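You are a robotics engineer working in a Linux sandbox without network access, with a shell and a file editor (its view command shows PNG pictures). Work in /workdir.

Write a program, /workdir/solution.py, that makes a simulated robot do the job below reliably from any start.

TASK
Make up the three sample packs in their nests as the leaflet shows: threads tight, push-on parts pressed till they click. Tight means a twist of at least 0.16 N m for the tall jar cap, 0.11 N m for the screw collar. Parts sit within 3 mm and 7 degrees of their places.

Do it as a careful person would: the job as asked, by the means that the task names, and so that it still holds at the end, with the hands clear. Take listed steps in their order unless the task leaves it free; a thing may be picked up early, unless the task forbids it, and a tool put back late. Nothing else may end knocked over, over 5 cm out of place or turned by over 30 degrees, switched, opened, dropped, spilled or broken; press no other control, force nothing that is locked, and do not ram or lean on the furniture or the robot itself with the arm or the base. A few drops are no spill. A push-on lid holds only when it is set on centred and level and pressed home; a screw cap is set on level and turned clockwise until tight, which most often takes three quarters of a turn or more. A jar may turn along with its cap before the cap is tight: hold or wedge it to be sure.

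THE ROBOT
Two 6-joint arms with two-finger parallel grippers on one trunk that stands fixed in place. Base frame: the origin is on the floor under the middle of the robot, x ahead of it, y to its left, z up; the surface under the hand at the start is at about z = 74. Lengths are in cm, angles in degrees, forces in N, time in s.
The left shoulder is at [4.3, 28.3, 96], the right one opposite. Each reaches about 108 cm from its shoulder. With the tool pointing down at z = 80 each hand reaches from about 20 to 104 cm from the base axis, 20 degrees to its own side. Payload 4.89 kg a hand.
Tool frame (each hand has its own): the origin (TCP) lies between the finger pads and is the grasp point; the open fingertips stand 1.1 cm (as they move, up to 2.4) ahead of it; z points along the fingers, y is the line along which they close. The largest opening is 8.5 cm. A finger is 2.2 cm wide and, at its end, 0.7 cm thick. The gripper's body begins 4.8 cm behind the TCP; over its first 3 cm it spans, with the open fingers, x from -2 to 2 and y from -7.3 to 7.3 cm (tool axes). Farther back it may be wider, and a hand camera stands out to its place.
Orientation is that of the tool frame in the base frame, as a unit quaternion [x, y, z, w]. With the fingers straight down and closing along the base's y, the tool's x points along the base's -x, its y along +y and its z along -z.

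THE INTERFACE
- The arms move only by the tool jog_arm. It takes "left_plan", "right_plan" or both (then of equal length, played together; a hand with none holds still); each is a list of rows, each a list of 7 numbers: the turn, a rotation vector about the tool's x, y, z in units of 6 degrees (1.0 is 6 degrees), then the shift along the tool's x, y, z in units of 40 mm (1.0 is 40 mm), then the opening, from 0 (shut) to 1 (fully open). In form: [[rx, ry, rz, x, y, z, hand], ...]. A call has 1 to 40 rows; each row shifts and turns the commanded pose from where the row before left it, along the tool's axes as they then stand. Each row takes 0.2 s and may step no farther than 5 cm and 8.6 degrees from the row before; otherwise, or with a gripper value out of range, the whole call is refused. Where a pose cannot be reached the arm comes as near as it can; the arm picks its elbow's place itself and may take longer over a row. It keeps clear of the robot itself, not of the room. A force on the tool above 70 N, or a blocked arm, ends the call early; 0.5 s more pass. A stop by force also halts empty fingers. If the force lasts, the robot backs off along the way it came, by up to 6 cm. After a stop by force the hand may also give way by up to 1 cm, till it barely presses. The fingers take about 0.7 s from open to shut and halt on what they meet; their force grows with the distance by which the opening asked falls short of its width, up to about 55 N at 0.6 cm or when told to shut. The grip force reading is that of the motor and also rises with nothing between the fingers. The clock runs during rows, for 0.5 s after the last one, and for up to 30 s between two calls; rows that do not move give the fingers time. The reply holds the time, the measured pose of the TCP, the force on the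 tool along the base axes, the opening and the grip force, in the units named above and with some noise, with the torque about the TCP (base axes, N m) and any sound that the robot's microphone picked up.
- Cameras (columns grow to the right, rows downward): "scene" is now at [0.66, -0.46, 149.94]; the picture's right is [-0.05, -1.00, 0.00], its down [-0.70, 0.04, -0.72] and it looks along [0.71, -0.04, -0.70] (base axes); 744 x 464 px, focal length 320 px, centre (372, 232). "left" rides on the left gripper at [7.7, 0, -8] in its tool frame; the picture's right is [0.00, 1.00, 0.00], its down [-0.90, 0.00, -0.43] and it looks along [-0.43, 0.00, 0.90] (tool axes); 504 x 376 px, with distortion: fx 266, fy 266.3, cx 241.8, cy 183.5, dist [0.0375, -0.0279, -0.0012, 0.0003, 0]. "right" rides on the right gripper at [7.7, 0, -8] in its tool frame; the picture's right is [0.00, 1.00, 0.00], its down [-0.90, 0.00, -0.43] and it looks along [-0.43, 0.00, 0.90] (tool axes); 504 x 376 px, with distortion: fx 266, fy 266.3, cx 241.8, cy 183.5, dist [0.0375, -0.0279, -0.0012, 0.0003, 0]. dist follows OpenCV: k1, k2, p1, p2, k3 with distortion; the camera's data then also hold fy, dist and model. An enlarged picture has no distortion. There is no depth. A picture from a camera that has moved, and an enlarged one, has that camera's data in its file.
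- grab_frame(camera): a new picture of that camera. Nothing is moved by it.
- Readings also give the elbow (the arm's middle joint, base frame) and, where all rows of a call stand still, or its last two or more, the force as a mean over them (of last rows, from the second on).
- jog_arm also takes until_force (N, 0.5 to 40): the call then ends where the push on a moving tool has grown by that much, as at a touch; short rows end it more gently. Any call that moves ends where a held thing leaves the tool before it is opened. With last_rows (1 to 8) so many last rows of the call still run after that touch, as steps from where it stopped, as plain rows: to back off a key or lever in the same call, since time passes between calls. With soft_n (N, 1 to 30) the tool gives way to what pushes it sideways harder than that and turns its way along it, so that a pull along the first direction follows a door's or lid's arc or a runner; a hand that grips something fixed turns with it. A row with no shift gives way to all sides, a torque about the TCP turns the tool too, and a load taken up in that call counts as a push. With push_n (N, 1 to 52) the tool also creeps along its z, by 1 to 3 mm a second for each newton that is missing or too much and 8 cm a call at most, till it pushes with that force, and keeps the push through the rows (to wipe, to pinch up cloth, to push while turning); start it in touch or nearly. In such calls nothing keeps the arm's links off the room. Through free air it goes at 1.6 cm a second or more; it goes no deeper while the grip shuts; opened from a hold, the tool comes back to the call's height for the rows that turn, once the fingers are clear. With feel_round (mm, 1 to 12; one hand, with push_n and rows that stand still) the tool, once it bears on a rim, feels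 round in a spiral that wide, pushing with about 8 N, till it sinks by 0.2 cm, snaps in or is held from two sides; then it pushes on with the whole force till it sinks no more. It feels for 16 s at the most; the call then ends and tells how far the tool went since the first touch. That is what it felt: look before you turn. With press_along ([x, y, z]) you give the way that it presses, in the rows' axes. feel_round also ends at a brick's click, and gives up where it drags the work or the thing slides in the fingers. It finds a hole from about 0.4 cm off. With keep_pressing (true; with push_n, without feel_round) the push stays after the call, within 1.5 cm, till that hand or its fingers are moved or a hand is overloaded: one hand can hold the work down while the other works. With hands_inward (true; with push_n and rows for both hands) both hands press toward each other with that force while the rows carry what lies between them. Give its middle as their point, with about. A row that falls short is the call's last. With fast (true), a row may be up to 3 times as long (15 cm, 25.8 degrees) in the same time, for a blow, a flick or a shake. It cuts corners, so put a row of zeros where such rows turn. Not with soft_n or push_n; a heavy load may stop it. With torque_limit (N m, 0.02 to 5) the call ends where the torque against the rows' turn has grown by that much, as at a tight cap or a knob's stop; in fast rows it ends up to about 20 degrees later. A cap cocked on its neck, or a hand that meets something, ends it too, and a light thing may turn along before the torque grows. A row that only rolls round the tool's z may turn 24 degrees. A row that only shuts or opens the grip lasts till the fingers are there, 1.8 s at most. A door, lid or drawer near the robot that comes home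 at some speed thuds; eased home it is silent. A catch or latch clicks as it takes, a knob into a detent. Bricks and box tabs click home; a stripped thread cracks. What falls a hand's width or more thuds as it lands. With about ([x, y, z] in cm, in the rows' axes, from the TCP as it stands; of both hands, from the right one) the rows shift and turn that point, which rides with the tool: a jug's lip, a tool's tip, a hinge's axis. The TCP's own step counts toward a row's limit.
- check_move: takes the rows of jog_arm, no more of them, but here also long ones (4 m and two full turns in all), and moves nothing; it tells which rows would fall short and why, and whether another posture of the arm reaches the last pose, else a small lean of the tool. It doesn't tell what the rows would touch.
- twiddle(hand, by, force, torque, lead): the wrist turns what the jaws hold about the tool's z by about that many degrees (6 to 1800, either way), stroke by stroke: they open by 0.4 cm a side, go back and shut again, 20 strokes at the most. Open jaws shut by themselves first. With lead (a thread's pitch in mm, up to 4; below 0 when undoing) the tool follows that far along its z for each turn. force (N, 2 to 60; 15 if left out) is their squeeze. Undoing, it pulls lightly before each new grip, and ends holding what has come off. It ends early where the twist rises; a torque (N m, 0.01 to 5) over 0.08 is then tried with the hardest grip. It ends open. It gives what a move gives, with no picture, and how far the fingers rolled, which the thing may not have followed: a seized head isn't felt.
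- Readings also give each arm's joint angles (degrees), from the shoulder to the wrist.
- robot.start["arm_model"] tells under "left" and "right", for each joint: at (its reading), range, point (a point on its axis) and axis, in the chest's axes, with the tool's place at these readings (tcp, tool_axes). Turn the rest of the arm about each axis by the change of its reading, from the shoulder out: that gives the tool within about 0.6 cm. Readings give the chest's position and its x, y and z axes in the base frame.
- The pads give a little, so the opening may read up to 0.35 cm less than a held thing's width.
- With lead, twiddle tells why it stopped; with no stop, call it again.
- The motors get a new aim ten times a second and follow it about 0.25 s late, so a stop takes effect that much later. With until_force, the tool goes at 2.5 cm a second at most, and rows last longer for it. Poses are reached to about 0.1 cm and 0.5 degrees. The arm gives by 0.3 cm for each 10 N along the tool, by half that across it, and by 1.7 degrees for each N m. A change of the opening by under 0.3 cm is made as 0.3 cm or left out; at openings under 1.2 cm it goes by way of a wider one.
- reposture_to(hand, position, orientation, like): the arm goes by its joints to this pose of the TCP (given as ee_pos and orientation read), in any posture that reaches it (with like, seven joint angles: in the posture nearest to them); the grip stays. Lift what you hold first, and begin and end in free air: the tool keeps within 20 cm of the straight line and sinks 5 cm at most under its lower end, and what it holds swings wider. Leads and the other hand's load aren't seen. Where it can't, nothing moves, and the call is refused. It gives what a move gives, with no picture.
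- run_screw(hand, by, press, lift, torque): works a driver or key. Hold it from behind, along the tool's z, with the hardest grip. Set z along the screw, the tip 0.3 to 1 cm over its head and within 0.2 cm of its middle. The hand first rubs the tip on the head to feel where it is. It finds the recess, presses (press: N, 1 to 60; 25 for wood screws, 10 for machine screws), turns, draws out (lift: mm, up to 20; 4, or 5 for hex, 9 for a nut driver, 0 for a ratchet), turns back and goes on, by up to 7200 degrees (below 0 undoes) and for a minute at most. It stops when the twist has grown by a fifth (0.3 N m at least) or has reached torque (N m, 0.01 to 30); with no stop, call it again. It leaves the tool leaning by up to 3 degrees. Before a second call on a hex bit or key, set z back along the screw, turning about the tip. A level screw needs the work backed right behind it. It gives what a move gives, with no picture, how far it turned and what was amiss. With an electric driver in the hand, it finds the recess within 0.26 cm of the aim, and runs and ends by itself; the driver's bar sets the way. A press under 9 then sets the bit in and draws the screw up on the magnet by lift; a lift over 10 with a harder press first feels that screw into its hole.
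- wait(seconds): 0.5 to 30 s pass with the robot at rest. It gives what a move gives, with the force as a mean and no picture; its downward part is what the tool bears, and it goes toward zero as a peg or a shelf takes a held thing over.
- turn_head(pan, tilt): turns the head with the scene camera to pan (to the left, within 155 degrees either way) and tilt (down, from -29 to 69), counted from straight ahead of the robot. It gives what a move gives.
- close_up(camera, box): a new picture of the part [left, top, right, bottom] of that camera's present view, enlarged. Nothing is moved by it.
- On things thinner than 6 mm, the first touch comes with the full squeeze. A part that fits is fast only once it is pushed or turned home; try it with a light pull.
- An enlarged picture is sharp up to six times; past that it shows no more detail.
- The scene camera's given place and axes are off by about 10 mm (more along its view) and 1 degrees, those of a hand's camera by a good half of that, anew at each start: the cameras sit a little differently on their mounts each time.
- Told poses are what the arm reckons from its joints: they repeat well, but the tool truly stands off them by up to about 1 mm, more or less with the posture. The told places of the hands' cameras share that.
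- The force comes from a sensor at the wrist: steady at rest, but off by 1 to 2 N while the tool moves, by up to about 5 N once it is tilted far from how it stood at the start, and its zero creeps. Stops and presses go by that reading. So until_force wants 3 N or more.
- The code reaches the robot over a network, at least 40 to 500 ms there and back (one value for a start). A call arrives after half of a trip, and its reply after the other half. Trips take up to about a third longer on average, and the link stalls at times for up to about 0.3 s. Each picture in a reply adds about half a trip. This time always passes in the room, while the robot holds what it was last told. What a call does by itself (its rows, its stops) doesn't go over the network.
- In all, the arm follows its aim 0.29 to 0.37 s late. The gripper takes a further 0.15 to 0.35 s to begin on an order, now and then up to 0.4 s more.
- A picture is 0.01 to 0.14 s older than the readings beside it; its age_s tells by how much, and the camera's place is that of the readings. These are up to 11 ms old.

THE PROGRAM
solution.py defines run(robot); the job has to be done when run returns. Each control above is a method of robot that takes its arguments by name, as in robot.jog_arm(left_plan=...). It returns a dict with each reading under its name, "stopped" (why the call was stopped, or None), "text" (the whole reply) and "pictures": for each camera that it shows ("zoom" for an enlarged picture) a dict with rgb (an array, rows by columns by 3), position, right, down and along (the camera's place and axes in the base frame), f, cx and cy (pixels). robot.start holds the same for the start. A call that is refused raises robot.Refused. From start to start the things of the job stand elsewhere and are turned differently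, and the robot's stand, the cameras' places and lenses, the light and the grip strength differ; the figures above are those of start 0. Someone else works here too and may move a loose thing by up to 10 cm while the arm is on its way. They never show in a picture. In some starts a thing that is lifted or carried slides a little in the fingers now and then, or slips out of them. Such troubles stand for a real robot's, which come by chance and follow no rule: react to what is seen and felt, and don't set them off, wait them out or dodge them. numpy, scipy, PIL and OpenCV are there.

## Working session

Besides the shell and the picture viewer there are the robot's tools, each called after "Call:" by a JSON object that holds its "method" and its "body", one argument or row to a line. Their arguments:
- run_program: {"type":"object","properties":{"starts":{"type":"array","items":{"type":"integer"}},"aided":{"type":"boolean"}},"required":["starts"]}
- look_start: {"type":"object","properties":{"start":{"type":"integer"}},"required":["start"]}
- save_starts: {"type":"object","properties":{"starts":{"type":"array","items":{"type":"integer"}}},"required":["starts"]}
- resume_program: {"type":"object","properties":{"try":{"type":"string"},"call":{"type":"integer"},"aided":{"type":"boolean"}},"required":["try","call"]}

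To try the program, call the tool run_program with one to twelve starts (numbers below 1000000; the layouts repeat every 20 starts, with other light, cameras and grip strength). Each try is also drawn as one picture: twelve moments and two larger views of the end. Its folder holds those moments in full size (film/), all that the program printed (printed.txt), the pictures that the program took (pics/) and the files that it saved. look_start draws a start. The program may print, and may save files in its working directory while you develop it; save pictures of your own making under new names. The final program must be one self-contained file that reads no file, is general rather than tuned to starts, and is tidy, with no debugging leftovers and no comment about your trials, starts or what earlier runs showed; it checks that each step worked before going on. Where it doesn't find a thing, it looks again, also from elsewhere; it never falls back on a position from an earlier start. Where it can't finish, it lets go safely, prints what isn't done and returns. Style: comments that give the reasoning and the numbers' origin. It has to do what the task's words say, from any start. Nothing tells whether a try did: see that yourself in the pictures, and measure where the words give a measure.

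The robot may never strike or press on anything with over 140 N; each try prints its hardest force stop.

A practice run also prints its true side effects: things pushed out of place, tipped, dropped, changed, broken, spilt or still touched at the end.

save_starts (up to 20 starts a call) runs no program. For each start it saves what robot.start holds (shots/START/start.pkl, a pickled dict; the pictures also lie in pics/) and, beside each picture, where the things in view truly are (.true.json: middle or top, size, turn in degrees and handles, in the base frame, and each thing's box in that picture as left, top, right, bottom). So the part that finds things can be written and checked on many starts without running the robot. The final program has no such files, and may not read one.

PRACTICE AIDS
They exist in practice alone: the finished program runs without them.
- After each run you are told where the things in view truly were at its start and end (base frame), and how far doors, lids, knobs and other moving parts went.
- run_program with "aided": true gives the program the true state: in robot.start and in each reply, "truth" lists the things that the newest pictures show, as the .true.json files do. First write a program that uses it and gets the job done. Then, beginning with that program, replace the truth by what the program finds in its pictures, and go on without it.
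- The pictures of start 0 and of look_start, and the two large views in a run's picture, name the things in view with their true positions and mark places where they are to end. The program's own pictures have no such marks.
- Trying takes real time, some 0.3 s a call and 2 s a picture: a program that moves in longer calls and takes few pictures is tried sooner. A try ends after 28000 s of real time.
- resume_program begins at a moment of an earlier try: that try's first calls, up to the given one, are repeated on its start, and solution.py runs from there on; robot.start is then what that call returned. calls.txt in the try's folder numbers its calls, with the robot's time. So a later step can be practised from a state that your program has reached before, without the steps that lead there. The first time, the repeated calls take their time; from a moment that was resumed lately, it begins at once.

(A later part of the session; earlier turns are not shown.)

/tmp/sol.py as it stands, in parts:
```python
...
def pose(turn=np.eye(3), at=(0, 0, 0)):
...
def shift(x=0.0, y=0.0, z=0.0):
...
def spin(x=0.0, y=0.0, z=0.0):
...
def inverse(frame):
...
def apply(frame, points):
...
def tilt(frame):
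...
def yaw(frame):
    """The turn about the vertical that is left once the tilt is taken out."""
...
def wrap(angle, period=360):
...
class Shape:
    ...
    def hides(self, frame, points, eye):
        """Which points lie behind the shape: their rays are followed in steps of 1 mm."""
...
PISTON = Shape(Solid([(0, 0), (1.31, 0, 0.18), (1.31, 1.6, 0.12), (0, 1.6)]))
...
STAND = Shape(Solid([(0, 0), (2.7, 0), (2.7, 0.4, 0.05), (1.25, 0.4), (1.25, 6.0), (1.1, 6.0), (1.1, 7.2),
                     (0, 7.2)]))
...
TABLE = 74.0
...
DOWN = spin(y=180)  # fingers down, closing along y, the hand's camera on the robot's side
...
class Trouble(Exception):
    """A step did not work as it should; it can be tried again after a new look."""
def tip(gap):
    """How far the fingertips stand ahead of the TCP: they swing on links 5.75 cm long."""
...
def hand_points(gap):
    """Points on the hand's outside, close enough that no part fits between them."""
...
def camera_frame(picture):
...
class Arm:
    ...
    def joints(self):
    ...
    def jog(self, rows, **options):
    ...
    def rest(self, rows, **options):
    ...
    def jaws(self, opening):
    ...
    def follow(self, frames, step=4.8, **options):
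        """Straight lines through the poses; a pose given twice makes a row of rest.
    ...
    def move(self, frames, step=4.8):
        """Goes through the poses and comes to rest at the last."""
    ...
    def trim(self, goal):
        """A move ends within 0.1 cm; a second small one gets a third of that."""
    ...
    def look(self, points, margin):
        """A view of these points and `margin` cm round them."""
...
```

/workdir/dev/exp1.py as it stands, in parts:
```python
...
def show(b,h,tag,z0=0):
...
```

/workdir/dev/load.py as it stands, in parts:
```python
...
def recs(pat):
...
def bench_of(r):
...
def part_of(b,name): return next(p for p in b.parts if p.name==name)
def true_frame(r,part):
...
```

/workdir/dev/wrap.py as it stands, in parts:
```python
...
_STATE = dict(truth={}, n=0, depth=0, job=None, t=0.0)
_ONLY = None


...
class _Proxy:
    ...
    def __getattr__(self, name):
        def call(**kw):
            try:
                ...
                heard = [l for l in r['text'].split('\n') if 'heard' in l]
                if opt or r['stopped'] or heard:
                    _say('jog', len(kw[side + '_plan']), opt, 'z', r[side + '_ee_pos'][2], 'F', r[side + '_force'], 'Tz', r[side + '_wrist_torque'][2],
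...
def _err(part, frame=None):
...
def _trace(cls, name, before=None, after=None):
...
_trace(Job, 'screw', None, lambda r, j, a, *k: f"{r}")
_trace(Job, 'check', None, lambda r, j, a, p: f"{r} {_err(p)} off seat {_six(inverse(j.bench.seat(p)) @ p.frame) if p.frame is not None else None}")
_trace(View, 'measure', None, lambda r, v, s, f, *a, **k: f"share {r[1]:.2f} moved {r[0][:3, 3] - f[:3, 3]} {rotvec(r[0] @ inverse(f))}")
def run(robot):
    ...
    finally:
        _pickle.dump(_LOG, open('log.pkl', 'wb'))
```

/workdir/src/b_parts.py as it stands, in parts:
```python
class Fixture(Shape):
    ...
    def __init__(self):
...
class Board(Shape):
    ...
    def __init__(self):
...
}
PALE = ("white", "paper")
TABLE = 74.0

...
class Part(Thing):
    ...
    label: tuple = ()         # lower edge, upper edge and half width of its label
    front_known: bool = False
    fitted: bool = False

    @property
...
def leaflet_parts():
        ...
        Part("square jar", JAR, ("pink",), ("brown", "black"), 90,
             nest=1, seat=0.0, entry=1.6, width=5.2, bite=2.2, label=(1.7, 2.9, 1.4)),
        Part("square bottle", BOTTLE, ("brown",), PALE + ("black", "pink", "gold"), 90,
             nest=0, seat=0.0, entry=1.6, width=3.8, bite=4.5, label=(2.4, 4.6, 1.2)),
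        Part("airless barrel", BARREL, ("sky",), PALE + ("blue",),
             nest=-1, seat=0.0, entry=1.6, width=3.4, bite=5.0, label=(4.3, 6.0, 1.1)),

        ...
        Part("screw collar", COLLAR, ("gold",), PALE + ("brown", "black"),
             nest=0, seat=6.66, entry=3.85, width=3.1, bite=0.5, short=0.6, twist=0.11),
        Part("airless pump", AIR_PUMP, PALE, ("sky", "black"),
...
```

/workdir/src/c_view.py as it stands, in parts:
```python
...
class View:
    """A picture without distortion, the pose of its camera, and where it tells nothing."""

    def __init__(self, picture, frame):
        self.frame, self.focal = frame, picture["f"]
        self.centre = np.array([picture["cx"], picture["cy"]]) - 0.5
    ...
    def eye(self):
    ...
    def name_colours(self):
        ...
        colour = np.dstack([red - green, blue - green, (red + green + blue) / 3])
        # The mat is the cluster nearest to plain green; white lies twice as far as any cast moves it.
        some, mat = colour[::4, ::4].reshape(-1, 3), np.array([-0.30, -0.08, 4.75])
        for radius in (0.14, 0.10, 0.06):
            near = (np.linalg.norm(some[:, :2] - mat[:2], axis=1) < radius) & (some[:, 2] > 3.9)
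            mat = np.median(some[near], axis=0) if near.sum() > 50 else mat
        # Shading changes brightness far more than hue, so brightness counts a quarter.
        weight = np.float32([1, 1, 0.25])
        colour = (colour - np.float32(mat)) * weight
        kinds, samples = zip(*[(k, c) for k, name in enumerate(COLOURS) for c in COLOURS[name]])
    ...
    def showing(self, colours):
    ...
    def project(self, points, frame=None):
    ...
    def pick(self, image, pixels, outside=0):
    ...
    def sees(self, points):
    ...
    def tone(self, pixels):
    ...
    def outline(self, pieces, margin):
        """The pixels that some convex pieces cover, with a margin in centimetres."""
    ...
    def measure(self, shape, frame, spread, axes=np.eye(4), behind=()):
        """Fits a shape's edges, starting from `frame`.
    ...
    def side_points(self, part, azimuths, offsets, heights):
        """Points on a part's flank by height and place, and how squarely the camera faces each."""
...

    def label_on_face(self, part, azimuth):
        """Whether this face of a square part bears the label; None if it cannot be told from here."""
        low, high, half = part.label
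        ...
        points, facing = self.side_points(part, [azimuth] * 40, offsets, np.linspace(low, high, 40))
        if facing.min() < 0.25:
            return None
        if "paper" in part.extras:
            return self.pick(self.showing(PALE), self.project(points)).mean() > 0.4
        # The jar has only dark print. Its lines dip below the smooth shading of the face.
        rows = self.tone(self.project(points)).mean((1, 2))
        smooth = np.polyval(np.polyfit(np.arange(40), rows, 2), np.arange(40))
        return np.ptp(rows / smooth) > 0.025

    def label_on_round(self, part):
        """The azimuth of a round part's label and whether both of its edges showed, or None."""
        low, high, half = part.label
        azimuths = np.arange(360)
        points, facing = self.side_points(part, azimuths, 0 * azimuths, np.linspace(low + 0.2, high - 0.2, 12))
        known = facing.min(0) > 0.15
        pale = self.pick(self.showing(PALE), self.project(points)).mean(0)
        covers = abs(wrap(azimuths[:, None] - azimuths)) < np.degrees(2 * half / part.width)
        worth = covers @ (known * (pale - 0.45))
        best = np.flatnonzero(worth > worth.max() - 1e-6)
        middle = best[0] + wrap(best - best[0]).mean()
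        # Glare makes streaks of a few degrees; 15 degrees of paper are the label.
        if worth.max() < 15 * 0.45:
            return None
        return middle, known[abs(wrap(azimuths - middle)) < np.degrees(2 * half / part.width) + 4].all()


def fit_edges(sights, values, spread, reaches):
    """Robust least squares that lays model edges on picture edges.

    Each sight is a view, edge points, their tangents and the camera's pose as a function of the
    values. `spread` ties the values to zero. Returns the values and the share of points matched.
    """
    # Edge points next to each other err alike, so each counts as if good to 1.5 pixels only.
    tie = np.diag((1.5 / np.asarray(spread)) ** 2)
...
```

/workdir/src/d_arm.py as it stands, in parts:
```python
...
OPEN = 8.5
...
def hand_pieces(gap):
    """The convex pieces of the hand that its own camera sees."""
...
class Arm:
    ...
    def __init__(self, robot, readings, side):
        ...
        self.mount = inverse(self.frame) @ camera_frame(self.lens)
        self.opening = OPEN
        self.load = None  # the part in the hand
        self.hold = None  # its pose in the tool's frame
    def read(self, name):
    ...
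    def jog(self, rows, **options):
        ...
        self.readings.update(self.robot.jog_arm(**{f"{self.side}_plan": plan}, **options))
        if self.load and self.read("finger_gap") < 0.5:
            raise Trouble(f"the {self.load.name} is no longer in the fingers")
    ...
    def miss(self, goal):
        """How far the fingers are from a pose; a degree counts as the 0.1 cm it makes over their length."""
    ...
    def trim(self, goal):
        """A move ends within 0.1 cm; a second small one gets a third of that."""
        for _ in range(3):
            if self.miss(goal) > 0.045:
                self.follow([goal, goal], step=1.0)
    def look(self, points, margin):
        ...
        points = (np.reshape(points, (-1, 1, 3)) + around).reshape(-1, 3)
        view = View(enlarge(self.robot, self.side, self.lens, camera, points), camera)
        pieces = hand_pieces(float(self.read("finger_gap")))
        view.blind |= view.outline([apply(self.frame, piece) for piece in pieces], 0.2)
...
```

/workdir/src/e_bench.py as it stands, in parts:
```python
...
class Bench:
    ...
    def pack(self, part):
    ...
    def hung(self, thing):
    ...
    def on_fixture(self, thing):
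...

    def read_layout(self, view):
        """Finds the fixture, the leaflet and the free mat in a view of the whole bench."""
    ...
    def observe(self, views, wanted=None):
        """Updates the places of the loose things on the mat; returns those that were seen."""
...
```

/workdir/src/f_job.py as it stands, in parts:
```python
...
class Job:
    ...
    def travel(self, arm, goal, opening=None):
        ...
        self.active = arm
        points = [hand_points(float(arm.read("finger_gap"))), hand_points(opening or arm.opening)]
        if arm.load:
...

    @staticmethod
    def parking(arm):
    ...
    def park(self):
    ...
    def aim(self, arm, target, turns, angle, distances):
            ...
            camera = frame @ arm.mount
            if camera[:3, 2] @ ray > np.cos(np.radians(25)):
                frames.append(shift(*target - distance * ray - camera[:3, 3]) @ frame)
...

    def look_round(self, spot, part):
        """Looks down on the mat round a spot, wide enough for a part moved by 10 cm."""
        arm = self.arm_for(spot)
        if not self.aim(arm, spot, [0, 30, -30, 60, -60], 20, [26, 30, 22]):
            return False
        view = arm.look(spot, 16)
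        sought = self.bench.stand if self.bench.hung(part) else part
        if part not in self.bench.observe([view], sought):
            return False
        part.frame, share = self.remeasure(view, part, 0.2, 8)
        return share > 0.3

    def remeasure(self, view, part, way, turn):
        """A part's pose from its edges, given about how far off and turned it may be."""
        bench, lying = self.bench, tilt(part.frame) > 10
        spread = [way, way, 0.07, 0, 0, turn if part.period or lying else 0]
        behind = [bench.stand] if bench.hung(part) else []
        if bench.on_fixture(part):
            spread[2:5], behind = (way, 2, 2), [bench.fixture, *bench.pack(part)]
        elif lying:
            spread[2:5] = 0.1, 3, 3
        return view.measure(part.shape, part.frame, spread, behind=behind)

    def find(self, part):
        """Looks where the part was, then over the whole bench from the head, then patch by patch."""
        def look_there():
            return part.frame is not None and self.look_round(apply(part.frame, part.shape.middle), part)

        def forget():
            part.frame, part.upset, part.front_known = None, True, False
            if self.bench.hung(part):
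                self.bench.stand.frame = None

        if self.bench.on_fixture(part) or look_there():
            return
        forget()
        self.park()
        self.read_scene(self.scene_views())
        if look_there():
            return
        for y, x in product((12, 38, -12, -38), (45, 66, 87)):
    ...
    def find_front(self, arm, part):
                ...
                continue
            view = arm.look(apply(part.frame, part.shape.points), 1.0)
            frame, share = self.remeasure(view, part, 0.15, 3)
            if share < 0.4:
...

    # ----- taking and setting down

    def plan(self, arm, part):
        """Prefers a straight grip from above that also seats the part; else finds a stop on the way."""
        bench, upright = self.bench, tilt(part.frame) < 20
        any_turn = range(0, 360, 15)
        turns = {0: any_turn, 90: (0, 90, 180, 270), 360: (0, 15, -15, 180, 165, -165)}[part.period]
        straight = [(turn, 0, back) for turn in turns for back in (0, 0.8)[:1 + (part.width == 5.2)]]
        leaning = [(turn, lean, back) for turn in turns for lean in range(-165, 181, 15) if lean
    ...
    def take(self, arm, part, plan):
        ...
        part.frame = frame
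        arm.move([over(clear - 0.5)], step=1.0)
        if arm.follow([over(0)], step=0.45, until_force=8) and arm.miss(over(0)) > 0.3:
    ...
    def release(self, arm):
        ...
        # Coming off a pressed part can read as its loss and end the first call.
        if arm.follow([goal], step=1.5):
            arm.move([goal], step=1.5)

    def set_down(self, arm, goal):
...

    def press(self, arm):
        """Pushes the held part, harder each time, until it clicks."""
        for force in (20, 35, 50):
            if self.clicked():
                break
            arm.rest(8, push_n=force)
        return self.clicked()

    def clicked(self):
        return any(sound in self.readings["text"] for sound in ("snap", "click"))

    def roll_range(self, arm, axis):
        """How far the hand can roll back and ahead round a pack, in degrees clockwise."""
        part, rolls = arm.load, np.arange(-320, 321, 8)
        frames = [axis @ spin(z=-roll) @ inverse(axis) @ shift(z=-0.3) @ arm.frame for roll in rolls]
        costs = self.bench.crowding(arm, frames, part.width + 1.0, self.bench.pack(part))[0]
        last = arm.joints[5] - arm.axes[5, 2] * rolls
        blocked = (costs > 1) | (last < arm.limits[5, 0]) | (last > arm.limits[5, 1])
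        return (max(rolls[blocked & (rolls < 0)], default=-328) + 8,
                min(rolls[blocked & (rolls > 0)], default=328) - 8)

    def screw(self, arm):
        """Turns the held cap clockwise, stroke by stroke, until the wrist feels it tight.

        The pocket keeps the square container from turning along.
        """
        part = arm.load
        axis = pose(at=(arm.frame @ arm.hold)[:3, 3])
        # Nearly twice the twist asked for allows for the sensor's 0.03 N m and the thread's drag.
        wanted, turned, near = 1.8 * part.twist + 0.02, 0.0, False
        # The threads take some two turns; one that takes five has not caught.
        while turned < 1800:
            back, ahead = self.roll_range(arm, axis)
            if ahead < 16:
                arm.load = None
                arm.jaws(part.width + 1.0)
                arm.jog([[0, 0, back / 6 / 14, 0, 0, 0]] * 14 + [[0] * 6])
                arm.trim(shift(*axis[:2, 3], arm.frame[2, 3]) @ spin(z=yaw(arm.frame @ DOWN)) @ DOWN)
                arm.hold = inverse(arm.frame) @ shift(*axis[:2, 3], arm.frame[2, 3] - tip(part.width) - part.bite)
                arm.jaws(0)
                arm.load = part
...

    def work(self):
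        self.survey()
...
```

View /tmp/a.png

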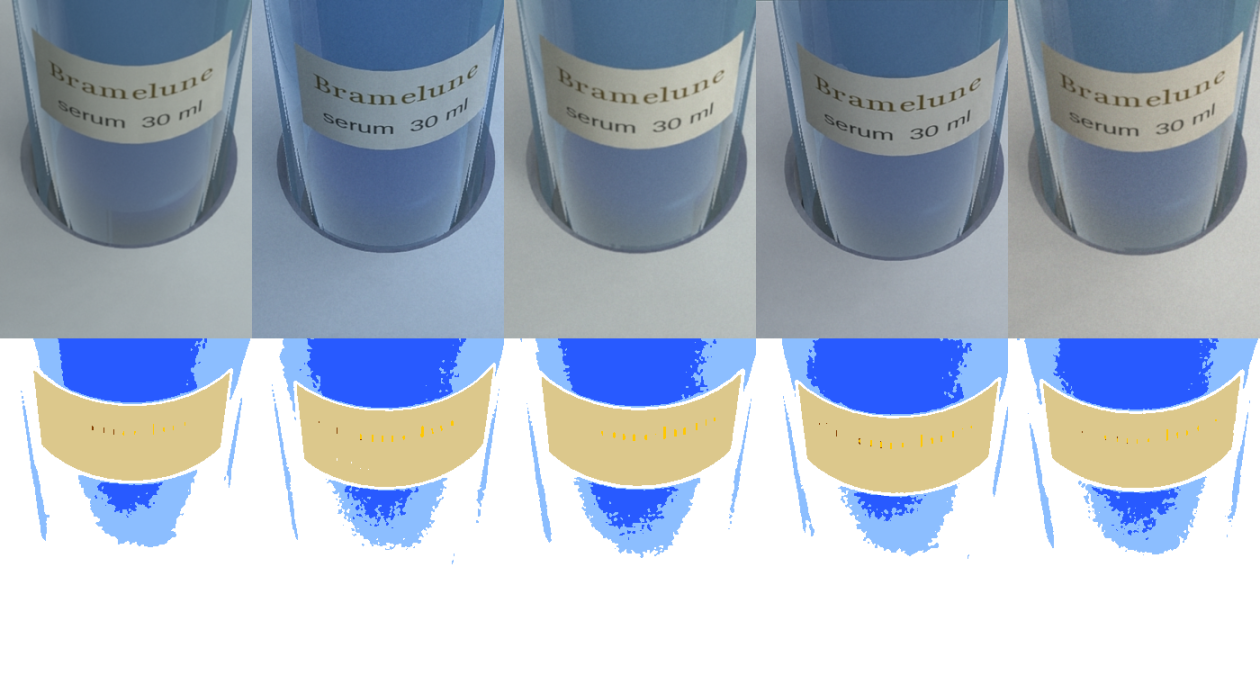

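```bash
cd /workdir; grep -n -i "left the\|slip\|slid\|thud" runs/006_start0/printed.txt | cut -c1-330; grep -n -B3 -A1 -i "left the" runs/006_start0/printed.txt | cut -c1-200 | head -30; python3 - <<'EOF'
import re,glob
for f in sorted(glob.glob('/workdir/runs/01[56]*/printed.txt')):
    out=[];z=None
    for l in open(f):
        if 'take ->' in l: m=re.search(r'hold \[\s*(\S+)\s+(\S+)\s+(\S+)',l); z=[float(x) for x in m.groups()]
        if 'check_hold ->' in l:
            m=re.search(r'hold \[\s*(\S+)\s+(\S+)\s+([-\d.]+)',l[l.rindex('hold'):]); out.append('%.2f'%(float(m.group(3))-z[2]))
    print(f[14:24],' '.join(out))
EOF
```

```text
52:go left [97.5 39.3 98. ] err [-20.53 -19.86   2.67] [ -0.46   0.35 -26.01] F [-1.0, -0.3, -0.2] gap 0.0 41.2 stopped in row 6 (left hand): the held thing left the tool; the commanded pose is now the measured one t 105.1 []
116:go right [ 94.3 -22.4  98. ] err [-0.1  -0.04 -6.73] [-0.32 -0.18  0.01] F [-0.7, 0.2, 0.0] gap 0.0 24.5 stopped in row 7 (right hand): the held thing left the tool; the commanded pose is now the measured one t 243.9 []
49-go left [ 62.    1.8 101.8] err [-0.02  0.05  0.01] [ 0.18  0.04 -0.11] F [-0.3, 0.6, -1.8] gap 1.36 54.1 None t 99.4 []
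50-zoom right [62, 0, 100] [197, 157, 284, 222] 5.80 times; it has an f, cx and cy of its own 1542.1
51-go left [ 62.     5.   102.55] err [-0.07 -0.1   0.07] [ 0.04  0.11 -0.03] F [-0.1, -0.1, -0.1] gap 1.36 54.7 None t 103.3 []
52:go left [97.5 39.3 98. ] err [-20.53 -19.86   2.67] [ -0.46   0.35 -26.01] F [-1.0, -0.3, -0.2] gap 0.0 41.2 stopped in row 6 (left hand): the held thing left the tool; the commanded pose is now th
53-go left [97.5  39.3  78.55] err [-0.08 -0.02 -0.01] [-0.23  0.23 -0.11] F [-0.3, -0.1, 0.2] gap 0.0 41.9 None t 110.8 []
--
113-go right [ 94.3  -22.4   80.79] err [0.1  0.02 0.05] [-0.29  0.29  0.01] F [-0.2, -0.1, -0.1] gap 5.84 0.0 None t 238.9 []
114-zoom right [ 94.3 -22.4  78. ] [119, 137, 365, 320] 2.06 times; it has an f, cx and cy of its own 548.8
115-square bottle gap 3.79 54.9 [-0.3, -0.1, 0.3] 241.9
116:go right [ 94.3 -22.4  98. ] err [-0.1  -0.04 -6.73] [-0.32 -0.18  0.01] F [-0.7, 0.2, 0.0] gap 0.0 24.5 stopped in row 7 (right hand): the held thing left the tool; the commanded pose is now the 
117-go right [ 62.     0.   102.79] err [-0.07 -0.04  0.13] [ 0.16 -0.    0.08] F [-0.3, -0.4, 0.3] gap 0.0 44.1 None t 246.9 []
015_start1 0.00 -0.02 -0.06 0.06 0.11 -0.02 0.16 0.02 0.11 0.01 -0.03 0.00 0.07 0.08 -0.02 0.00 0.09 0.04
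015_start2 0.04 -0.07 -0.09 0.05 0.02 0.15 0.15 0.13 -0.07 0.03 0.02 0.03 0.13 0.05
016_start0 0.00 0.03 -0.11 0.04 0.17 0.08 0.14 -0.09 0.02 -0.04 0.10 0.06 0.08
016_start3 -0.04 0.01 -0.04 0.03 0.14 0.08 0.08 -0.12 -0.03 0.05 0.01 0.05 0.08
016_start4 0.01 -0.01 -0.08 -0.02 0.04 0.13 0.08 0.10 -0.06 0.03 -0.03 0.13 0.02 0.05
016_start7 0.00 -0.12
```

```bash
cd /workdir; python3 - <<'EOF'
import re
def sub(path, old, new, count=1):
    s=open(path).read()
    assert old in s, (path, old[:60])
    open(path,'w').write(s.replace(old,new,count))
def between(path, a, b, new):
    s=open(path).read(); i=s.index(a); j=s.index(b,i) if b else len(s)
    open(path,'w').write(s[:i]+new+s[j:])
P='src/b_parts.py'
sub(P,"label=(1.7, 2.9, 1.4)","label=(1.9, 3.1, 1.3)")
sub(P,"label=(2.4, 4.6, 1.2)","label=(3.1, 5.3, 1.1)")
sub(P,"label=(4.3, 6.0, 1.1)","label=(4.4, 6.2, 1.55)")
sub(P,"width=3.1, bite=0.5,","width=3.1, bite=0.55,")
sub(P,"""    front_known: bool = False
""","""    front_known: bool = False
    home: bool = False        # the hand felt it click or go tight
""")
P='src/c_view.py'
sub(P,'''    def __init__(self, picture, frame):
        self.frame, self.focal = frame, picture["f"]''','''    def __init__(self, picture, frame, mat=PLAIN_MAT):
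        self.frame, self.focal, self.mat = frame, picture["f"], mat''')
sub(P,'''        # The mat is the cluster nearest to plain green; white lies twice as far as any cast moves it.
        some, mat = colour[::4, ::4].reshape(-1, 3), np.array([-0.30, -0.08, 4.75])
        for radius in (0.14, 0.10, 0.06):
            near = (np.linalg.norm(some[:, :2] - mat[:2], axis=1) < radius) & (some[:, 2] > 3.9)
            mat = np.median(some[near], axis=0) if near.sum() > 50 else mat
''','''        # The mat is the cluster nearest to its colour so far, if it fills a tenth of the picture.
        some = colour[::4, ::4].reshape(-1, 3)
        for radius in (0.14, 0.10, 0.06):
            near = (np.linalg.norm(some[:, :2] - self.mat[:2], axis=1) < radius) & (some[:, 2] > 3.9)
            if near.mean() > 0.1:
                self.mat = np.median(some[near], axis=0)
''')
sub(P,"np.float32(mat)","np.float32(self.mat)")
sub(P,"return self.pick(self.showing(PALE), self.project(points)).mean() > 0.4","return bool(self.pick(self.showing(PALE), self.project(points)).mean() > 0.5)")
sub(P,'''        # The jar has only dark print. Its lines dip below the smooth shading of the face.''','''        # The jar has only dark print. Its lines dip 9 % below the face's shading, a blank face 0.5 %.''')
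sub(P,"return np.ptp(rows / smooth) > 0.025","return bool(np.ptp(rows / smooth) > 0.04)")
between(P,"    def label_on_round(","\n\ndef fit_edges",'''    def label_on_round(self, part):
        """The azimuth of a round part's label and whether an edge of it showed well, or None."""
        low, high, half = part.label
        azimuths, half = np.arange(360), round(np.degrees(2 * half / part.width))
        points, facing = self.side_points(part, azimuths, 0 * azimuths, np.linspace(low + 0.2, high - 0.2, 24))
        weight = np.clip(5 * facing.min(0) - 0.6, 0, 1)
        red, _, blue = 2 * np.log(np.median(self.tone(self.project(points)), axis=0)).T
        # Against the mat, the paper's red exceeds its blue by about 0.2; the barrel's falls short by 0.2.
        warmth = np.clip(red - blue - self.mat[0] + self.mat[1], -0.2, 0.2)
        inside = (abs(wrap(azimuths[:, None] - azimuths)) < half) @ (weight * (warmth - 0.04))
        rise = (np.roll(warmth, -3) - np.roll(warmth, 3)) * weight
        edges = np.roll(rise, half) - np.roll(rise, -half)
        middle = (inside + 15 * edges).argmax()
        # Glare makes streaks of a few degrees; some 15 degrees of paper are the label.
        return (middle, edges[middle] > 0.1) if inside[middle] > 1.5 else None

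    def filled(self, thing, frame, behind):
        """The share of a thing's unhidden surface that shows its colours."""
        points = apply(frame, thing.shape.middle + 0.9 * (thing.shape.points - thing.shape.middle))
        seen = self.sees(points)
        for other in behind:
            seen &= ~other.shape.hides(other.frame, points, self.eye)
        return self.pick(self.showing(thing.colours), self.project(points[seen])).sum() / max(seen.sum(), 1)
''')
sub('src/b_parts.py','''PALE = ("white", "paper")''','''PALE = ("white", "paper")
PLAIN_MAT = np.array([-0.30, -0.08, 4.75])  # in plain light; white lies twice as far off as any cast moves it''')
P='src/d_arm.py'
sub(P,"        self.opening = OPEN\n","        self.mat = PLAIN_MAT\n        self.opening = OPEN\n        self.clicked = False\n")
sub(P,"camera, points), camera)\n","camera, points), camera, self.mat)\n        self.mat = view.mat\n")
sub(P,'''        if self.load and self.read("finger_gap") < 0.5:''','''        self.clicked |= any(sound in self.readings["text"] for sound in ("snap", "click"))
        if self.load and self.read("finger_gap") < 0.5:''')
sub(P,'''        """A move ends within 0.1 cm; a second small one gets a third of that."""
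        for _ in range(3):
            if self.miss(goal) > 0.045:''','''        """A move ends within some 0.1 cm; a second small one halves that."""
        for _ in range(3):
            if self.miss(goal) > 0.06:''')
EOF
cat >> dev/load.py <<'EOF'
_mats={}
def view_of(r):
    p=dict(r['pic']); p['rgb']=cv2.imread("/workdir/"+r['file'])[...,::-1].copy()
    key=r['run'],r['side']
    if key not in _mats:
        q=[x for x in pickle.load(open('/workdir/'+r['run']+'/views.pkl','rb')) if x['side']==r['side']][0]
        pq=dict(q['pic']); pq['rgb']=cv2.imread("/workdir/"+q['file'])[...,::-1].copy()
        _mats[key]=View(pq,np.eye(4)).mat
    v=View(p,r['tool']@r['mount'],_mats[key]); v.raw=p['rgb']
    v.blind|=v.outline([apply(r['tool'],q) for q in hand_pieces(r['gap'])],0.2)
    return v
EOF
cat > /tmp/t.py <<'EOF'
exec(open('/workdir/dev/load.py').read())
for r in recs('01[56]*'):
    if r['part']!='airless barrel' or r['callers'][0] not in('find_front','check'): continue
    v=view_of(r); b=bench_of(r); p=part_of(b,r['part']); F=true_frame(r,p)
    G,_=v.measure(p.shape,F,[.1,.1,.07,0,0,0],behind=[b.fixture] if r['callers'][0]=='check' else [])
    p.frame=G; l=v.label_on_round(p)
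    print(r['run'][-8:],r['n'],r['callers'][0],l and (int(wrap(l[0])),bool(l[1])),'from',round(np.degrees(np.arctan2(*-apply(inverse(G),v.eye)[1::-1]))),v.mat)
for run in ('015_start2','016_start0'):
  M=np.array([view_of(r).mat for r in recs(run) if r['side']=='right']); print(M.mean(0),M.std(0),M.min(0),M.max(0))
EOF
python3 /tmp/t.py
```

```text
5_start1 83 find_front (-1, True) from 46 [-0.311 -0.101  4.712]
5_start1 85 find_front (0, True) from 14 [-0.301 -0.097  4.715]
5_start1 104 check (1, True) from 1 [-0.319 -0.097  4.659]
5_start2 78 find_front (-1, True) from 37 [-0.399  0.019  4.62 ]
5_start2 80 find_front (1, True) from 11 [-0.388  0.02   4.797]
5_start2 98 check (1, True) from 1 [-0.394  0.022  4.709]
5_start2 115 check (1, True) from -5 [-0.395  0.022  4.669]
6_start0 82 find_front None from 115 [-0.303 -0.115  4.771]
6_start0 84 find_front None from -145 [-0.309 -0.114  4.68 ]
6_start0 86 find_front (-1, True) from 15 [-0.277 -0.113  4.831]
6_start0 102 check (2, True) from 0 [-0.298 -0.115  4.671]
6_start3 88 find_front (-4, True) from 91 [-0.315 -0.061  4.646]
6_start3 90 find_front (-2, True) from 12 [-0.292 -0.054  4.678]
6_start3 109 check (1, True) from -1 [-0.31  -0.064  4.678]
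6_start4 83 find_front None from 121 [-0.26  -0.134  4.912]
6_start4 85 find_front None from -140 [-0.277 -0.136  4.743]
6_start4 87 find_front (-1, True) from 20 [-0.241 -0.127  4.895]
6_start4 103 check (1, True) from 3 [-0.261 -0.135  4.697]
6_start4 117 check (1, True) from -3 [-0.261 -0.135  4.696]
6_start7 88 find_front None from 143 [-0.332 -0.064  4.774]
[-0.393  0.024  4.622] [0.009 0.003 0.082] [-0.408  0.019  4.458] [-0.366  0.034  4.797]
[-0.297 -0.115  4.649] [0.008 0.004 0.091] [-0.311 -0.126  4.477] [-0.272 -0.1    4.831]
```

```bash
cd /workdir; cat > dev/ed.py <<'EOF'
def sub(path, old, new, count=1):
    path='/workdir/src/'+path; s=open(path).read()
    assert old in s, (path, old[:60])
    open(path,'w').write(s.replace(old,new,count))
def between(path, a, b, new):
    path='/workdir/src/'+path; s=open(path).read(); i=s.index(a); j=s.index(b,i) if b else len(s)
    open(path,'w').write(s[:i]+new+s[j:])
EOF
cat > /tmp/e.py <<'EOF'
exec(open('/workdir/dev/ed.py').read())
P='c_view.py'
sub(P,'''    def label_on_face(self, part, azimuth):
        """Whether this face of a square part bears the label; None if it cannot be told from here."""''','''    def label(self, part):
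        """By how much a container's label is turned from its frame's front; None if it does not show."""
        if not part.period:
            return self.label_on_round(part)
        return next((face for face in (0, 90, 180, 270) if self.label_on_face(part, face)), None)

    def label_on_face(self, part, azimuth):''')
sub(P,'''        if facing.min() < 0.25:
            return None''','''        if facing.min() < 0.25:
            return False''')
sub(P,"return bool(self.pick(self.showing(PALE), self.project(points)).mean() > 0.5)","return self.pick(self.showing(PALE), self.project(points)).mean() > 0.5")
sub(P,"return bool(np.ptp(rows / smooth) > 0.04)","return np.ptp(rows / smooth) > 0.04")
sub(P,'''        """The azimuth of a round part's label and whether an edge of it showed well, or None."""
''','')
sub(P,"return (middle, edges[middle] > 0.1) if inside[middle] > 1.5 else None","return wrap(middle) if inside[middle] > 1.5 else None")

P='e_bench.py'
sub(P,'''    def read_layout(self, view):''','''    def off_seat(self, part):
        """How far the part's middle is beside and above its place, its tilt, and its turn if that matters."""
        error = inverse(self.seat(part)) @ part.frame
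        x, y, z = apply(error, part.shape.middle) - part.shape.middle
        return np.hypot(x, y), z, tilt(error), abs(yaw(error)) if part.label or part.period else 0

    def caught(self, part):
        """Whether a cap or push-on part is down on its pack, which lifting it might take along."""
        beside, above, slant, _ = self.off_seat(part)
        return bool(part.clicks or part.twist) and beside < 0.4 and abs(above) < part.short + 0.35 and slant < 8

    def sits(self, part):
        """The task allows 3 mm and 7 degrees; the limits here leave room for the camera's error."""
        beside, above, slant, turn = self.off_seat(part)
        if part.clicks or part.twist:
            return part.home and beside < 0.3 and abs(above) < 0.35 and slant < 6 and turn < 4
        return beside < 0.25 and abs(above) < 0.27 and slant < 4.5 and turn < 4

    def read_layout(self, view):''')

P='f_job.py'
between(P,"        points = [hand_points(float","    @staticmethod",'''        opening = arm.opening if opening is None else opening
        points = [hand_points(float(arm.read("finger_gap"))), hand_points(opening)]
        if arm.load:
            points[1] = apply(arm.hold, arm.load.shape.points[::3])
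        route = self.bench.route(arm, goal, np.vstack(points))
        if opening != arm.opening and arm.miss(route[0]) > 1.5:
            # The fingers keep still until they are up among nothing.
            arm.move(route[:1], step=2.5)
        arm.opening = opening
        arm.move(route)

''')
sub(P,"np.cos(np.radians(25))","np.cos(np.radians(27))")
between(P,"    def look_round(self","    # ----- taking",'''    def look_round(self, spot, part):
        """Looks down on the mat round a spot, wide enough for a part moved by 10 cm."""
        arm = self.arm_for(spot)
        if not self.aim(arm, spot, [0, 30, -30, 60, -60], 20, [26, 30, 22]):
            return False
        view = arm.look(spot, 16)
        sought = self.bench.stand if self.bench.hung(part) else part
        if part not in self.bench.observe([view], sought):
            return False
        part.frame, share = self.remeasure(view, part, part.frame, 0.2, 8)
        return share > 0.4

    def look_at_seat(self, part):
        """Measures a part that was let go on or over its pack; False if it is not there."""
        seat = self.bench.seat(part)
        arm, turned = self.active or self.arm_for(seat[:3, 3]), spin(z=yaw(inverse(seat) @ part.frame))
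        # The barrel's wall dims the piston too much; that is looked at down the bore.
        angle, distances = (0, [20, 22, 24]) if part.shape is PISTON else (38, [17, 19, 22, 25])
        for turns in ([0, 15, -15], [50, -50, 30, -30]):
            if not self.aim(arm, apply(seat, part.shape.middle), yaw(seat) + np.array(turns), angle, distances):
                continue
            frames = [seat @ turned @ shift(z=height) for height in (0, part.short, part.entry)]
            view = arm.look([apply(frame, part.shape.points) for frame in frames], 0.7)
            for frame in frames:
                frame, share = self.remeasure(view, part, frame, 0.1, 2)
                if share > 0.6:
                    front = view.label(part) if part.label else 0
                    part.frame, part.front_known = frame @ spin(z=front or 0), front is not None
                    return True
        return False

    def remeasure(self, view, part, frame, way, turn):
        """A part's pose from its edges, given about how far off and turned `frame` may be."""
        bench, lying = self.bench, tilt(frame) > 10
        spread = [way, way, 0.07, 0, 0, turn if part.period or lying else 0]
        behind = [bench.stand] if bench.hung(part) else []
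        if bench.on_fixture(part):
            spread[2:5], behind = (0.15, 1.5, 1.5), [bench.fixture, *bench.pack(part)]
        elif lying:
            spread[2:5] = 0.1, 3, 3
        return view.measure(part.shape, frame, spread, behind=behind)

    def confirm(self, arm, part):
        """Measures the part once more, from where the hand is now."""
        view = arm.look(apply(part.frame, part.shape.points), 1.0)
        frame, share = self.remeasure(view, part, part.frame, 0.15, 3)
        if share < 0.5:
            raise Trouble(f"the {part.name} is not where it was")
        part.frame = frame
        return view

    def find(self, part):
        """Looks where the part was, then over the whole bench from the head, then patch by patch."""
        def look_there():
            return part.frame is not None and self.look_round(apply(part.frame, part.shape.middle), part)

        def forget():
            part.frame, part.upset, part.front_known = None, True, False
            if self.bench.hung(part):
                self.bench.stand.frame = None

        if self.bench.on_fixture(part):
            if self.look_at_seat(part):
                return
            part.frame, part.upset, part.front_known = shift(*part.frame[:2, 3], TABLE), True, False
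        if look_there():
            return
        forget()
        self.park()
        self.read_scene(self.scene_views())
        if look_there():
            return
        for y, x in product((12, 38, -12, -38), (45, 66, 87)):
            forget()
            if self.look_round(np.array([x, y, TABLE]), part) and look_there():
                return
        raise Trouble(f"the {part.name} is nowhere to be seen")

    def find_front(self, arm, part):
        """Looks at a container from side after side until its label shows, and turns its frame to it."""
        def look_from(side):
            target = apply(part.frame, (0, 0, np.mean(part.label[:2])))
            turns = yaw(part.frame) + side + np.array([0, 15, -15, 30, -30])
            if self.aim(arm, target, turns, 38, [17, 19, 22, 25]):
                return self.confirm(arm, part).label(part)
            unseen.append(side)
            return None

        part.frame, unseen = part.frame @ spin(z=-90 * round(yaw(part.frame) / 90)), []
        for side in (0, 90, -90, 180):
            front = look_from(side)
            if front is not None:
                # Seen at a slant, a label that bends round a part gives its place only to 4 degrees.
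                closer = look_from(front) if abs(wrap(front - side)) > 50 and not part.period else None
                front = front if closer is None else closer
                break
        else:
            # It is taken to be on a side that the arm could not get round to; the nest will show.
            front = unseen[-1] if unseen else 0
        part.frame, part.front_known = part.frame @ spin(z=front), True

''')
sub(P,"upright = self.bench, tilt(part.frame) < 20","upright = self.bench, bool(tilt(part.frame) < 20)")
sub(P,"for back in (0, 0.8)[:1 + (part.width == 5.2)]]","for back in ((0, 0.8) if part.label else (0,))]")
between(P,"        view = arm.look(apply(part.frame, part.shape.points), 1.0)\n        frame, share = self.remeasure(view, part, 0.15, 3)","        arm.move([over(clear - 0.5)]","        self.confirm(arm, part)\n")
sub(P,'''        if arm.follow([goal], step=1.5):
            arm.move([goal], step=1.5)''','''        arm.follow([goal], step=1.5)
        if arm.miss(goal) > 0.5:
            arm.move([goal], step=1.5)''')
between(P,"    def press(self, arm):","    def work(self):",'''    def press(self, arm):
        """Pushes, harder each time, until the part clicks; push fits take up to 45 N."""
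        for force in (20, 35, 50):
            if not arm.clicked:
                arm.rest(8, push_n=force)
        return arm.clicked

    def press_top(self, arm, part):
        """Presses a part home with the shut fingertips, where it slid in the grip or was let go early."""
        top = apply(part.frame, (0, 0, part.shape.height))
        frames = [shift(*top) @ spin(z=turn) @ DOWN @ shift(z=-tip(0) - 0.8) for turn in (0, 30, -30, 60, -60)]
        costs = self.bench.crowding(arm, frames, 0, [part, *self.bench.pack(part)])[0]
        above = frames[costs.argmin()]
        self.travel(arm, above, 0)
        arm.trim(above)
        arm.clicked = False
        arm.follow([shift(z=-1.2) @ above], step=0.25, until_force=5)
        # What bears the whole 50 N without a sound had gone home before.
        part.home = self.press(arm) or arm.read("force")[2] > 45
        arm.follow([above], step=1.0)

    def roll_range(self, arm, lowest):
        """How far the hand can roll back and ahead from a pose over a pack, in degrees clockwise."""
        part, rolls = arm.load, np.arange(-340, 341, 10)
        frames = [lowest @ spin(z=roll) for roll in rolls]
        costs = self.bench.crowding(arm, frames, part.width + 1.0, self.bench.pack(part))[0]
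        last = arm.joints[5] - arm.axes[5, 2] * rolls
        blocked = (costs == np.inf) | (last < arm.limits[5, 0]) | (last > arm.limits[5, 1])
        return (max(rolls[blocked & (rolls < 0)], default=-350) + 10,
                min(rolls[blocked & (rolls > 0)], default=350) - 10)

    def screw(self, arm, goal):
        """Turns the held cap clockwise, stroke by stroke, until the wrist feels it tight.

        The pocket keeps the square container from turning along.
        """
        part = arm.load
        lowest = shift(*arm.frame[:2, 3], (goal @ inverse(arm.hold))[2, 3]) @ spin(z=yaw(arm.frame @ DOWN)) @ DOWN
        back, ahead = self.roll_range(arm, lowest)
        roll, turned, twist = 0, 0, 0.0
        arm.rest(2, push_n=5)
        # The threads take some two turns; one that takes four has not caught.
        while turned < 1440 and ahead - back > 20:
            # The twist rises over the last 30 degrees, so steps of 20 feel it before the hard stop.
            step = 20 if twist < 0.085 else 4
            if roll + step > ahead:
                arm.load = None
                arm.jaws(part.width + 1.0)
                count = int((roll - back) / 23) + 1
                arm.jog([[0, 0, (back - roll) / count / 6, 0, 0, 0]] * count + [[0] * 6])
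                arm.trim(shift(z=part.short / 2) @ lowest @ spin(z=back))
                arm.jaws(0)
                arm.load, roll = part, back
            arm.jog([[0, 0, step / 6, 0, 0, 0], [0] * 6], push_n=5)
            roll, turned, twist = roll + step, turned + step, arm.read("wrist_torque")[2]
            # Beyond the twist asked for, this allows for the thread's drag and the sensor's 0.03 N m.
            if twist > 1.4 * part.twist + 0.07:
                return True
        return False

    def assemble(self, arm, goal):
        """Brings the held part to its seat, fits it and lets go."""
        part, arm.clicked = arm.load, False
        if not self.bench.caught(part):
            part.home = False
            for _ in range(3):
                self.travel(arm, shift(z=part.entry + 1.3) @ goal @ inverse(arm.hold))
                goal = self.line_up(arm, goal)
                if self.insert(arm, goal):
                    break
            else:
                raise Trouble(f"the {part.name} does not go onto its seat")
        elif part.period:
            arm.trim(arm.frame @ spin(z=yaw(inverse(goal) @ part.frame)))
        if part.twist:
            part.home = self.screw(arm, goal)
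        elif part.clicks and not part.home:
            part.home = self.press(arm)
        self.release(arm)

    def let_go(self):
        """After a mishap: sets down what is still held, and opens the fingers."""
        arm = self.active
        if arm is None:
            return
        part = arm.load
        if part and arm.read("finger_gap") < 0.5:
            # It is looked for under the place where it left the fingers.
            part.frame, arm.load, self.bench.held = arm.frame @ arm.hold, None, None
            if self.bench.off_seat(part)[0] > 1.5:
                part.frame, part.upset, part.front_known = shift(*part.frame[:2, 3], TABLE), True, False
        elif part:
            spot = self.bench.free_spots(arm, part, 1)[0]
            held = arm.frame @ arm.hold
            lowest = apply(pose(held[:3, :3]), part.shape.points)[:, 2].min()
            self.set_down(arm, pose(held[:3, :3], spot - [0, 0, lowest]))
        elif arm.opening == 0:
            arm.jaws(float(arm.read("finger_gap")) + 1.5)

    def fit(self, part):
        """Looks at the part and does what is left to do for it, until a look shows it in its place."""
        bench = self.bench
        for _ in range(12):
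            try:
                self.let_go()
                self.find(part)
                arm = self.arm_for(part.frame[:3, 3])
                if part.label and not part.front_known and tilt(part.frame) < 20:
                    self.find_front(arm, part)
                if bench.sits(part):
                    part.frame, part.fitted = bench.seat(part), True
                    return
                if part.clicks and bench.caught(part) and not part.home:
                    self.press_top(arm, part)
                    continue
                plan = self.plan(arm, part)
                self.take(arm, part, plan)
                (self.assemble if plan.final else self.set_down)(arm, plan.goal)
            except Trouble as trouble:
                print(f"trying again: {trouble}")

''')
EOF
python3 /tmp/e.py && python3 - <<'EOF'
s=open('/workdir/dev/wrap.py').read()
a=s.index("_trace(Job, 'check', None"); b=s.index("\n",a)
s=s[:a]+"""_trace(Job, 'look_at_seat', None, lambda r, j, p: f"{r} {_err(p)} off seat {np.array(j.bench.off_seat(p))}")
_trace(Job, 'press_top', lambda j, a, p: p.name, lambda r, j, a, p: p.home)
_trace(Job, 'set_down', lambda j, a, g: f"{g[:3, 3]} tilt {tilt(g):.0f}")"""+s[b:]
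s=s.replace("""        _pickle.dump(_LOG, open('log.pkl', 'wb'))""","""        _pickle.dump(_LOG, open('log.pkl', 'wb'))
        print(' ' * 2000 + '\\n' + '\\n'.join(_NOTES)[-700:])""")
s=s.replace("_ONLY = None\n","""_NOTES = []
_print = print


def print(*a, **k):
    text = ' '.join(map(str, a))
    if not text.startswith(('[', '  ')):
        _NOTES.append(f"{_STATE['n']}: " + text[-200:])
    _print(text, **k)
""")
s=s.replace("if opt or r['stopped'] or heard:","if (opt and opt != {'push_n': 5}) or r['stopped'] or heard:")
open('/workdir/dev/wrap.py','w').write(s)
EOF
cat > dev/plans.py <<'EOF'
exec(open('/workdir/dev/load.py').read())
import json
class R0: pass
for n in map(int,sys.argv[1:]):
    rb=R0(); rb.start=pickle.load(open(f'/workdir/shots/{n}/start.pkl','rb')); job=Job(rb); b=job.bench
    T={}
    for m in (n%20,n%20+20):
        for f in glob.glob(f'/workdir/shots/{m}/pics/*.true.json'):
            for t in json.load(open(f))['things']: T[t['name']]=t
    pic=rb.start['pictures']['scene']
    try: b.read_layout(View(pic,camera_frame(pic)))
    except Trouble as e: print(n,e); continue
    for p in [*b.parts,b.stand]:
        if p.name in T: p.frame=true_frame({'truth':T},p) if p is not b.stand else shift(*T[p.name]['centre'][:2],74)
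    out=[]
    for p in b.parts:
        if p.frame is None: out.append(p.name+':?'); continue
        for k in range(3):
            arm=job.arm_for(p.frame[:3,3]); t=time.time()
            try: pl=job.plan(arm,p)
            except Trouble as e: out.append(f'{p.name}:FAIL {p.frame[:3,3]}'); break
            if pl.final:
                if pl.opening<pl.width+1: out.append(p.name+':narrow')
                if p.twist and n==0:
                    arm.load=p; low=pl.goal@pl.grip
                    print(p.name,b.crowding(arm,[low@spin(z=a) for a in range(0,360,15)],p.width+1,[p,*b.pack(p)])[0]); arm.load=None
                break
            out.append(f'{p.name}:via {p.frame[:2,3]}->{pl.goal[:2,3]} slant {180-tilt(p.frame@pl.grip):.0f} {time.time()-t:.1f}s'); p.frame=pl.goal
        if p is b.dip_pump: b.stand.shape=STAND
        p.frame,p.fitted=b.seat(p),True
    print(n,b.fixture.frame[:2,3],out,flush=True)
EOF
export OPENBLAS_NUM_THREADS=1; python3 dev/plans.py $(seq 0 9) > /tmp/r1 2>&1 & python3 dev/plans.py $(seq 10 19) > /tmp/r2 2>&1; wait; cat /tmp/r1 /tmp/r2
```

```text
screw collar [ 0.  0.  0.  0.  0.  0.  0.  0.  0.  0.  0.  0. inf inf  0.  0.  0.  0.  0.  0.  0.  0.  0.  0.]
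tall jar cap [ 1.  1.  0.  0.  0.  0.  0.  0.  0.  0.  0.  1.  1. inf  0.  0.  0.  0.  0.  0.  0.  0.  0.  1.]
0 [77.901 -0.866] []
1 [65.002 -9.766] []
2 [72.526  4.471] []
3 [ 73.789 -10.153] []
4 [68.143 -8.368] []
5 [64.362 -8.714] []
6 [61.611 -9.629] []
7 [68.196  0.298] ['airless barrel:via [ 94.6 -31. ]->[ 78. -33.] slant 15 0.7s']
8 [63.416  6.394] []
9 [76.252 -5.828] ['screw collar:via [ 82.6 -16.5]->[ 63. -12.] slant 15 0.3s', 'airless actuator:via [76.3 22.1]->[69. 27.] slant 0 0.7s', 'airless actuator:via [69. 27.]->[69. 27.] slant 0 0.6s', 'airless actuator:via [69. 27.]->[69. 27.] slant 0 0.8s', 'blue overcap:via [77.1 37.1]->[78. 36.] slant 0 0.9s', 'blue overcap:via [78. 36.]->[78. 36.] slant 0 0.8s', 'blue overcap:via [78. 36.]->[78. 36.] slant 0 0.9s']
10 [62.626 -9.036] []
11 [71.457  5.451] []
12 [64.143  2.608] []
13 [75.179 -1.441] ['square bottle:via [ 99.7 -38.4]->[ 78. -60.] slant 15 0.2s', 'spout head:FAIL [ 87.518 -12.142  74.   ]']
14 [ 62.692 -10.052] []
15 [75.352 -8.571] ['airless actuator:via [75.2 13.6]->[72. 15.] slant 0 0.9s', 'airless actuator:via [72. 15.]->[72. 15.] slant 0 0.9s', 'airless actuator:via [72. 15.]->[72. 15.] slant 0 0.9s']
16 [72.404  0.994] []
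17 [68.087  1.958] ['airless pump:FAIL [ 87.2  -35.6   73.95]']
18 [74.081 -2.512] []
19 [72.497 -1.059] []
```

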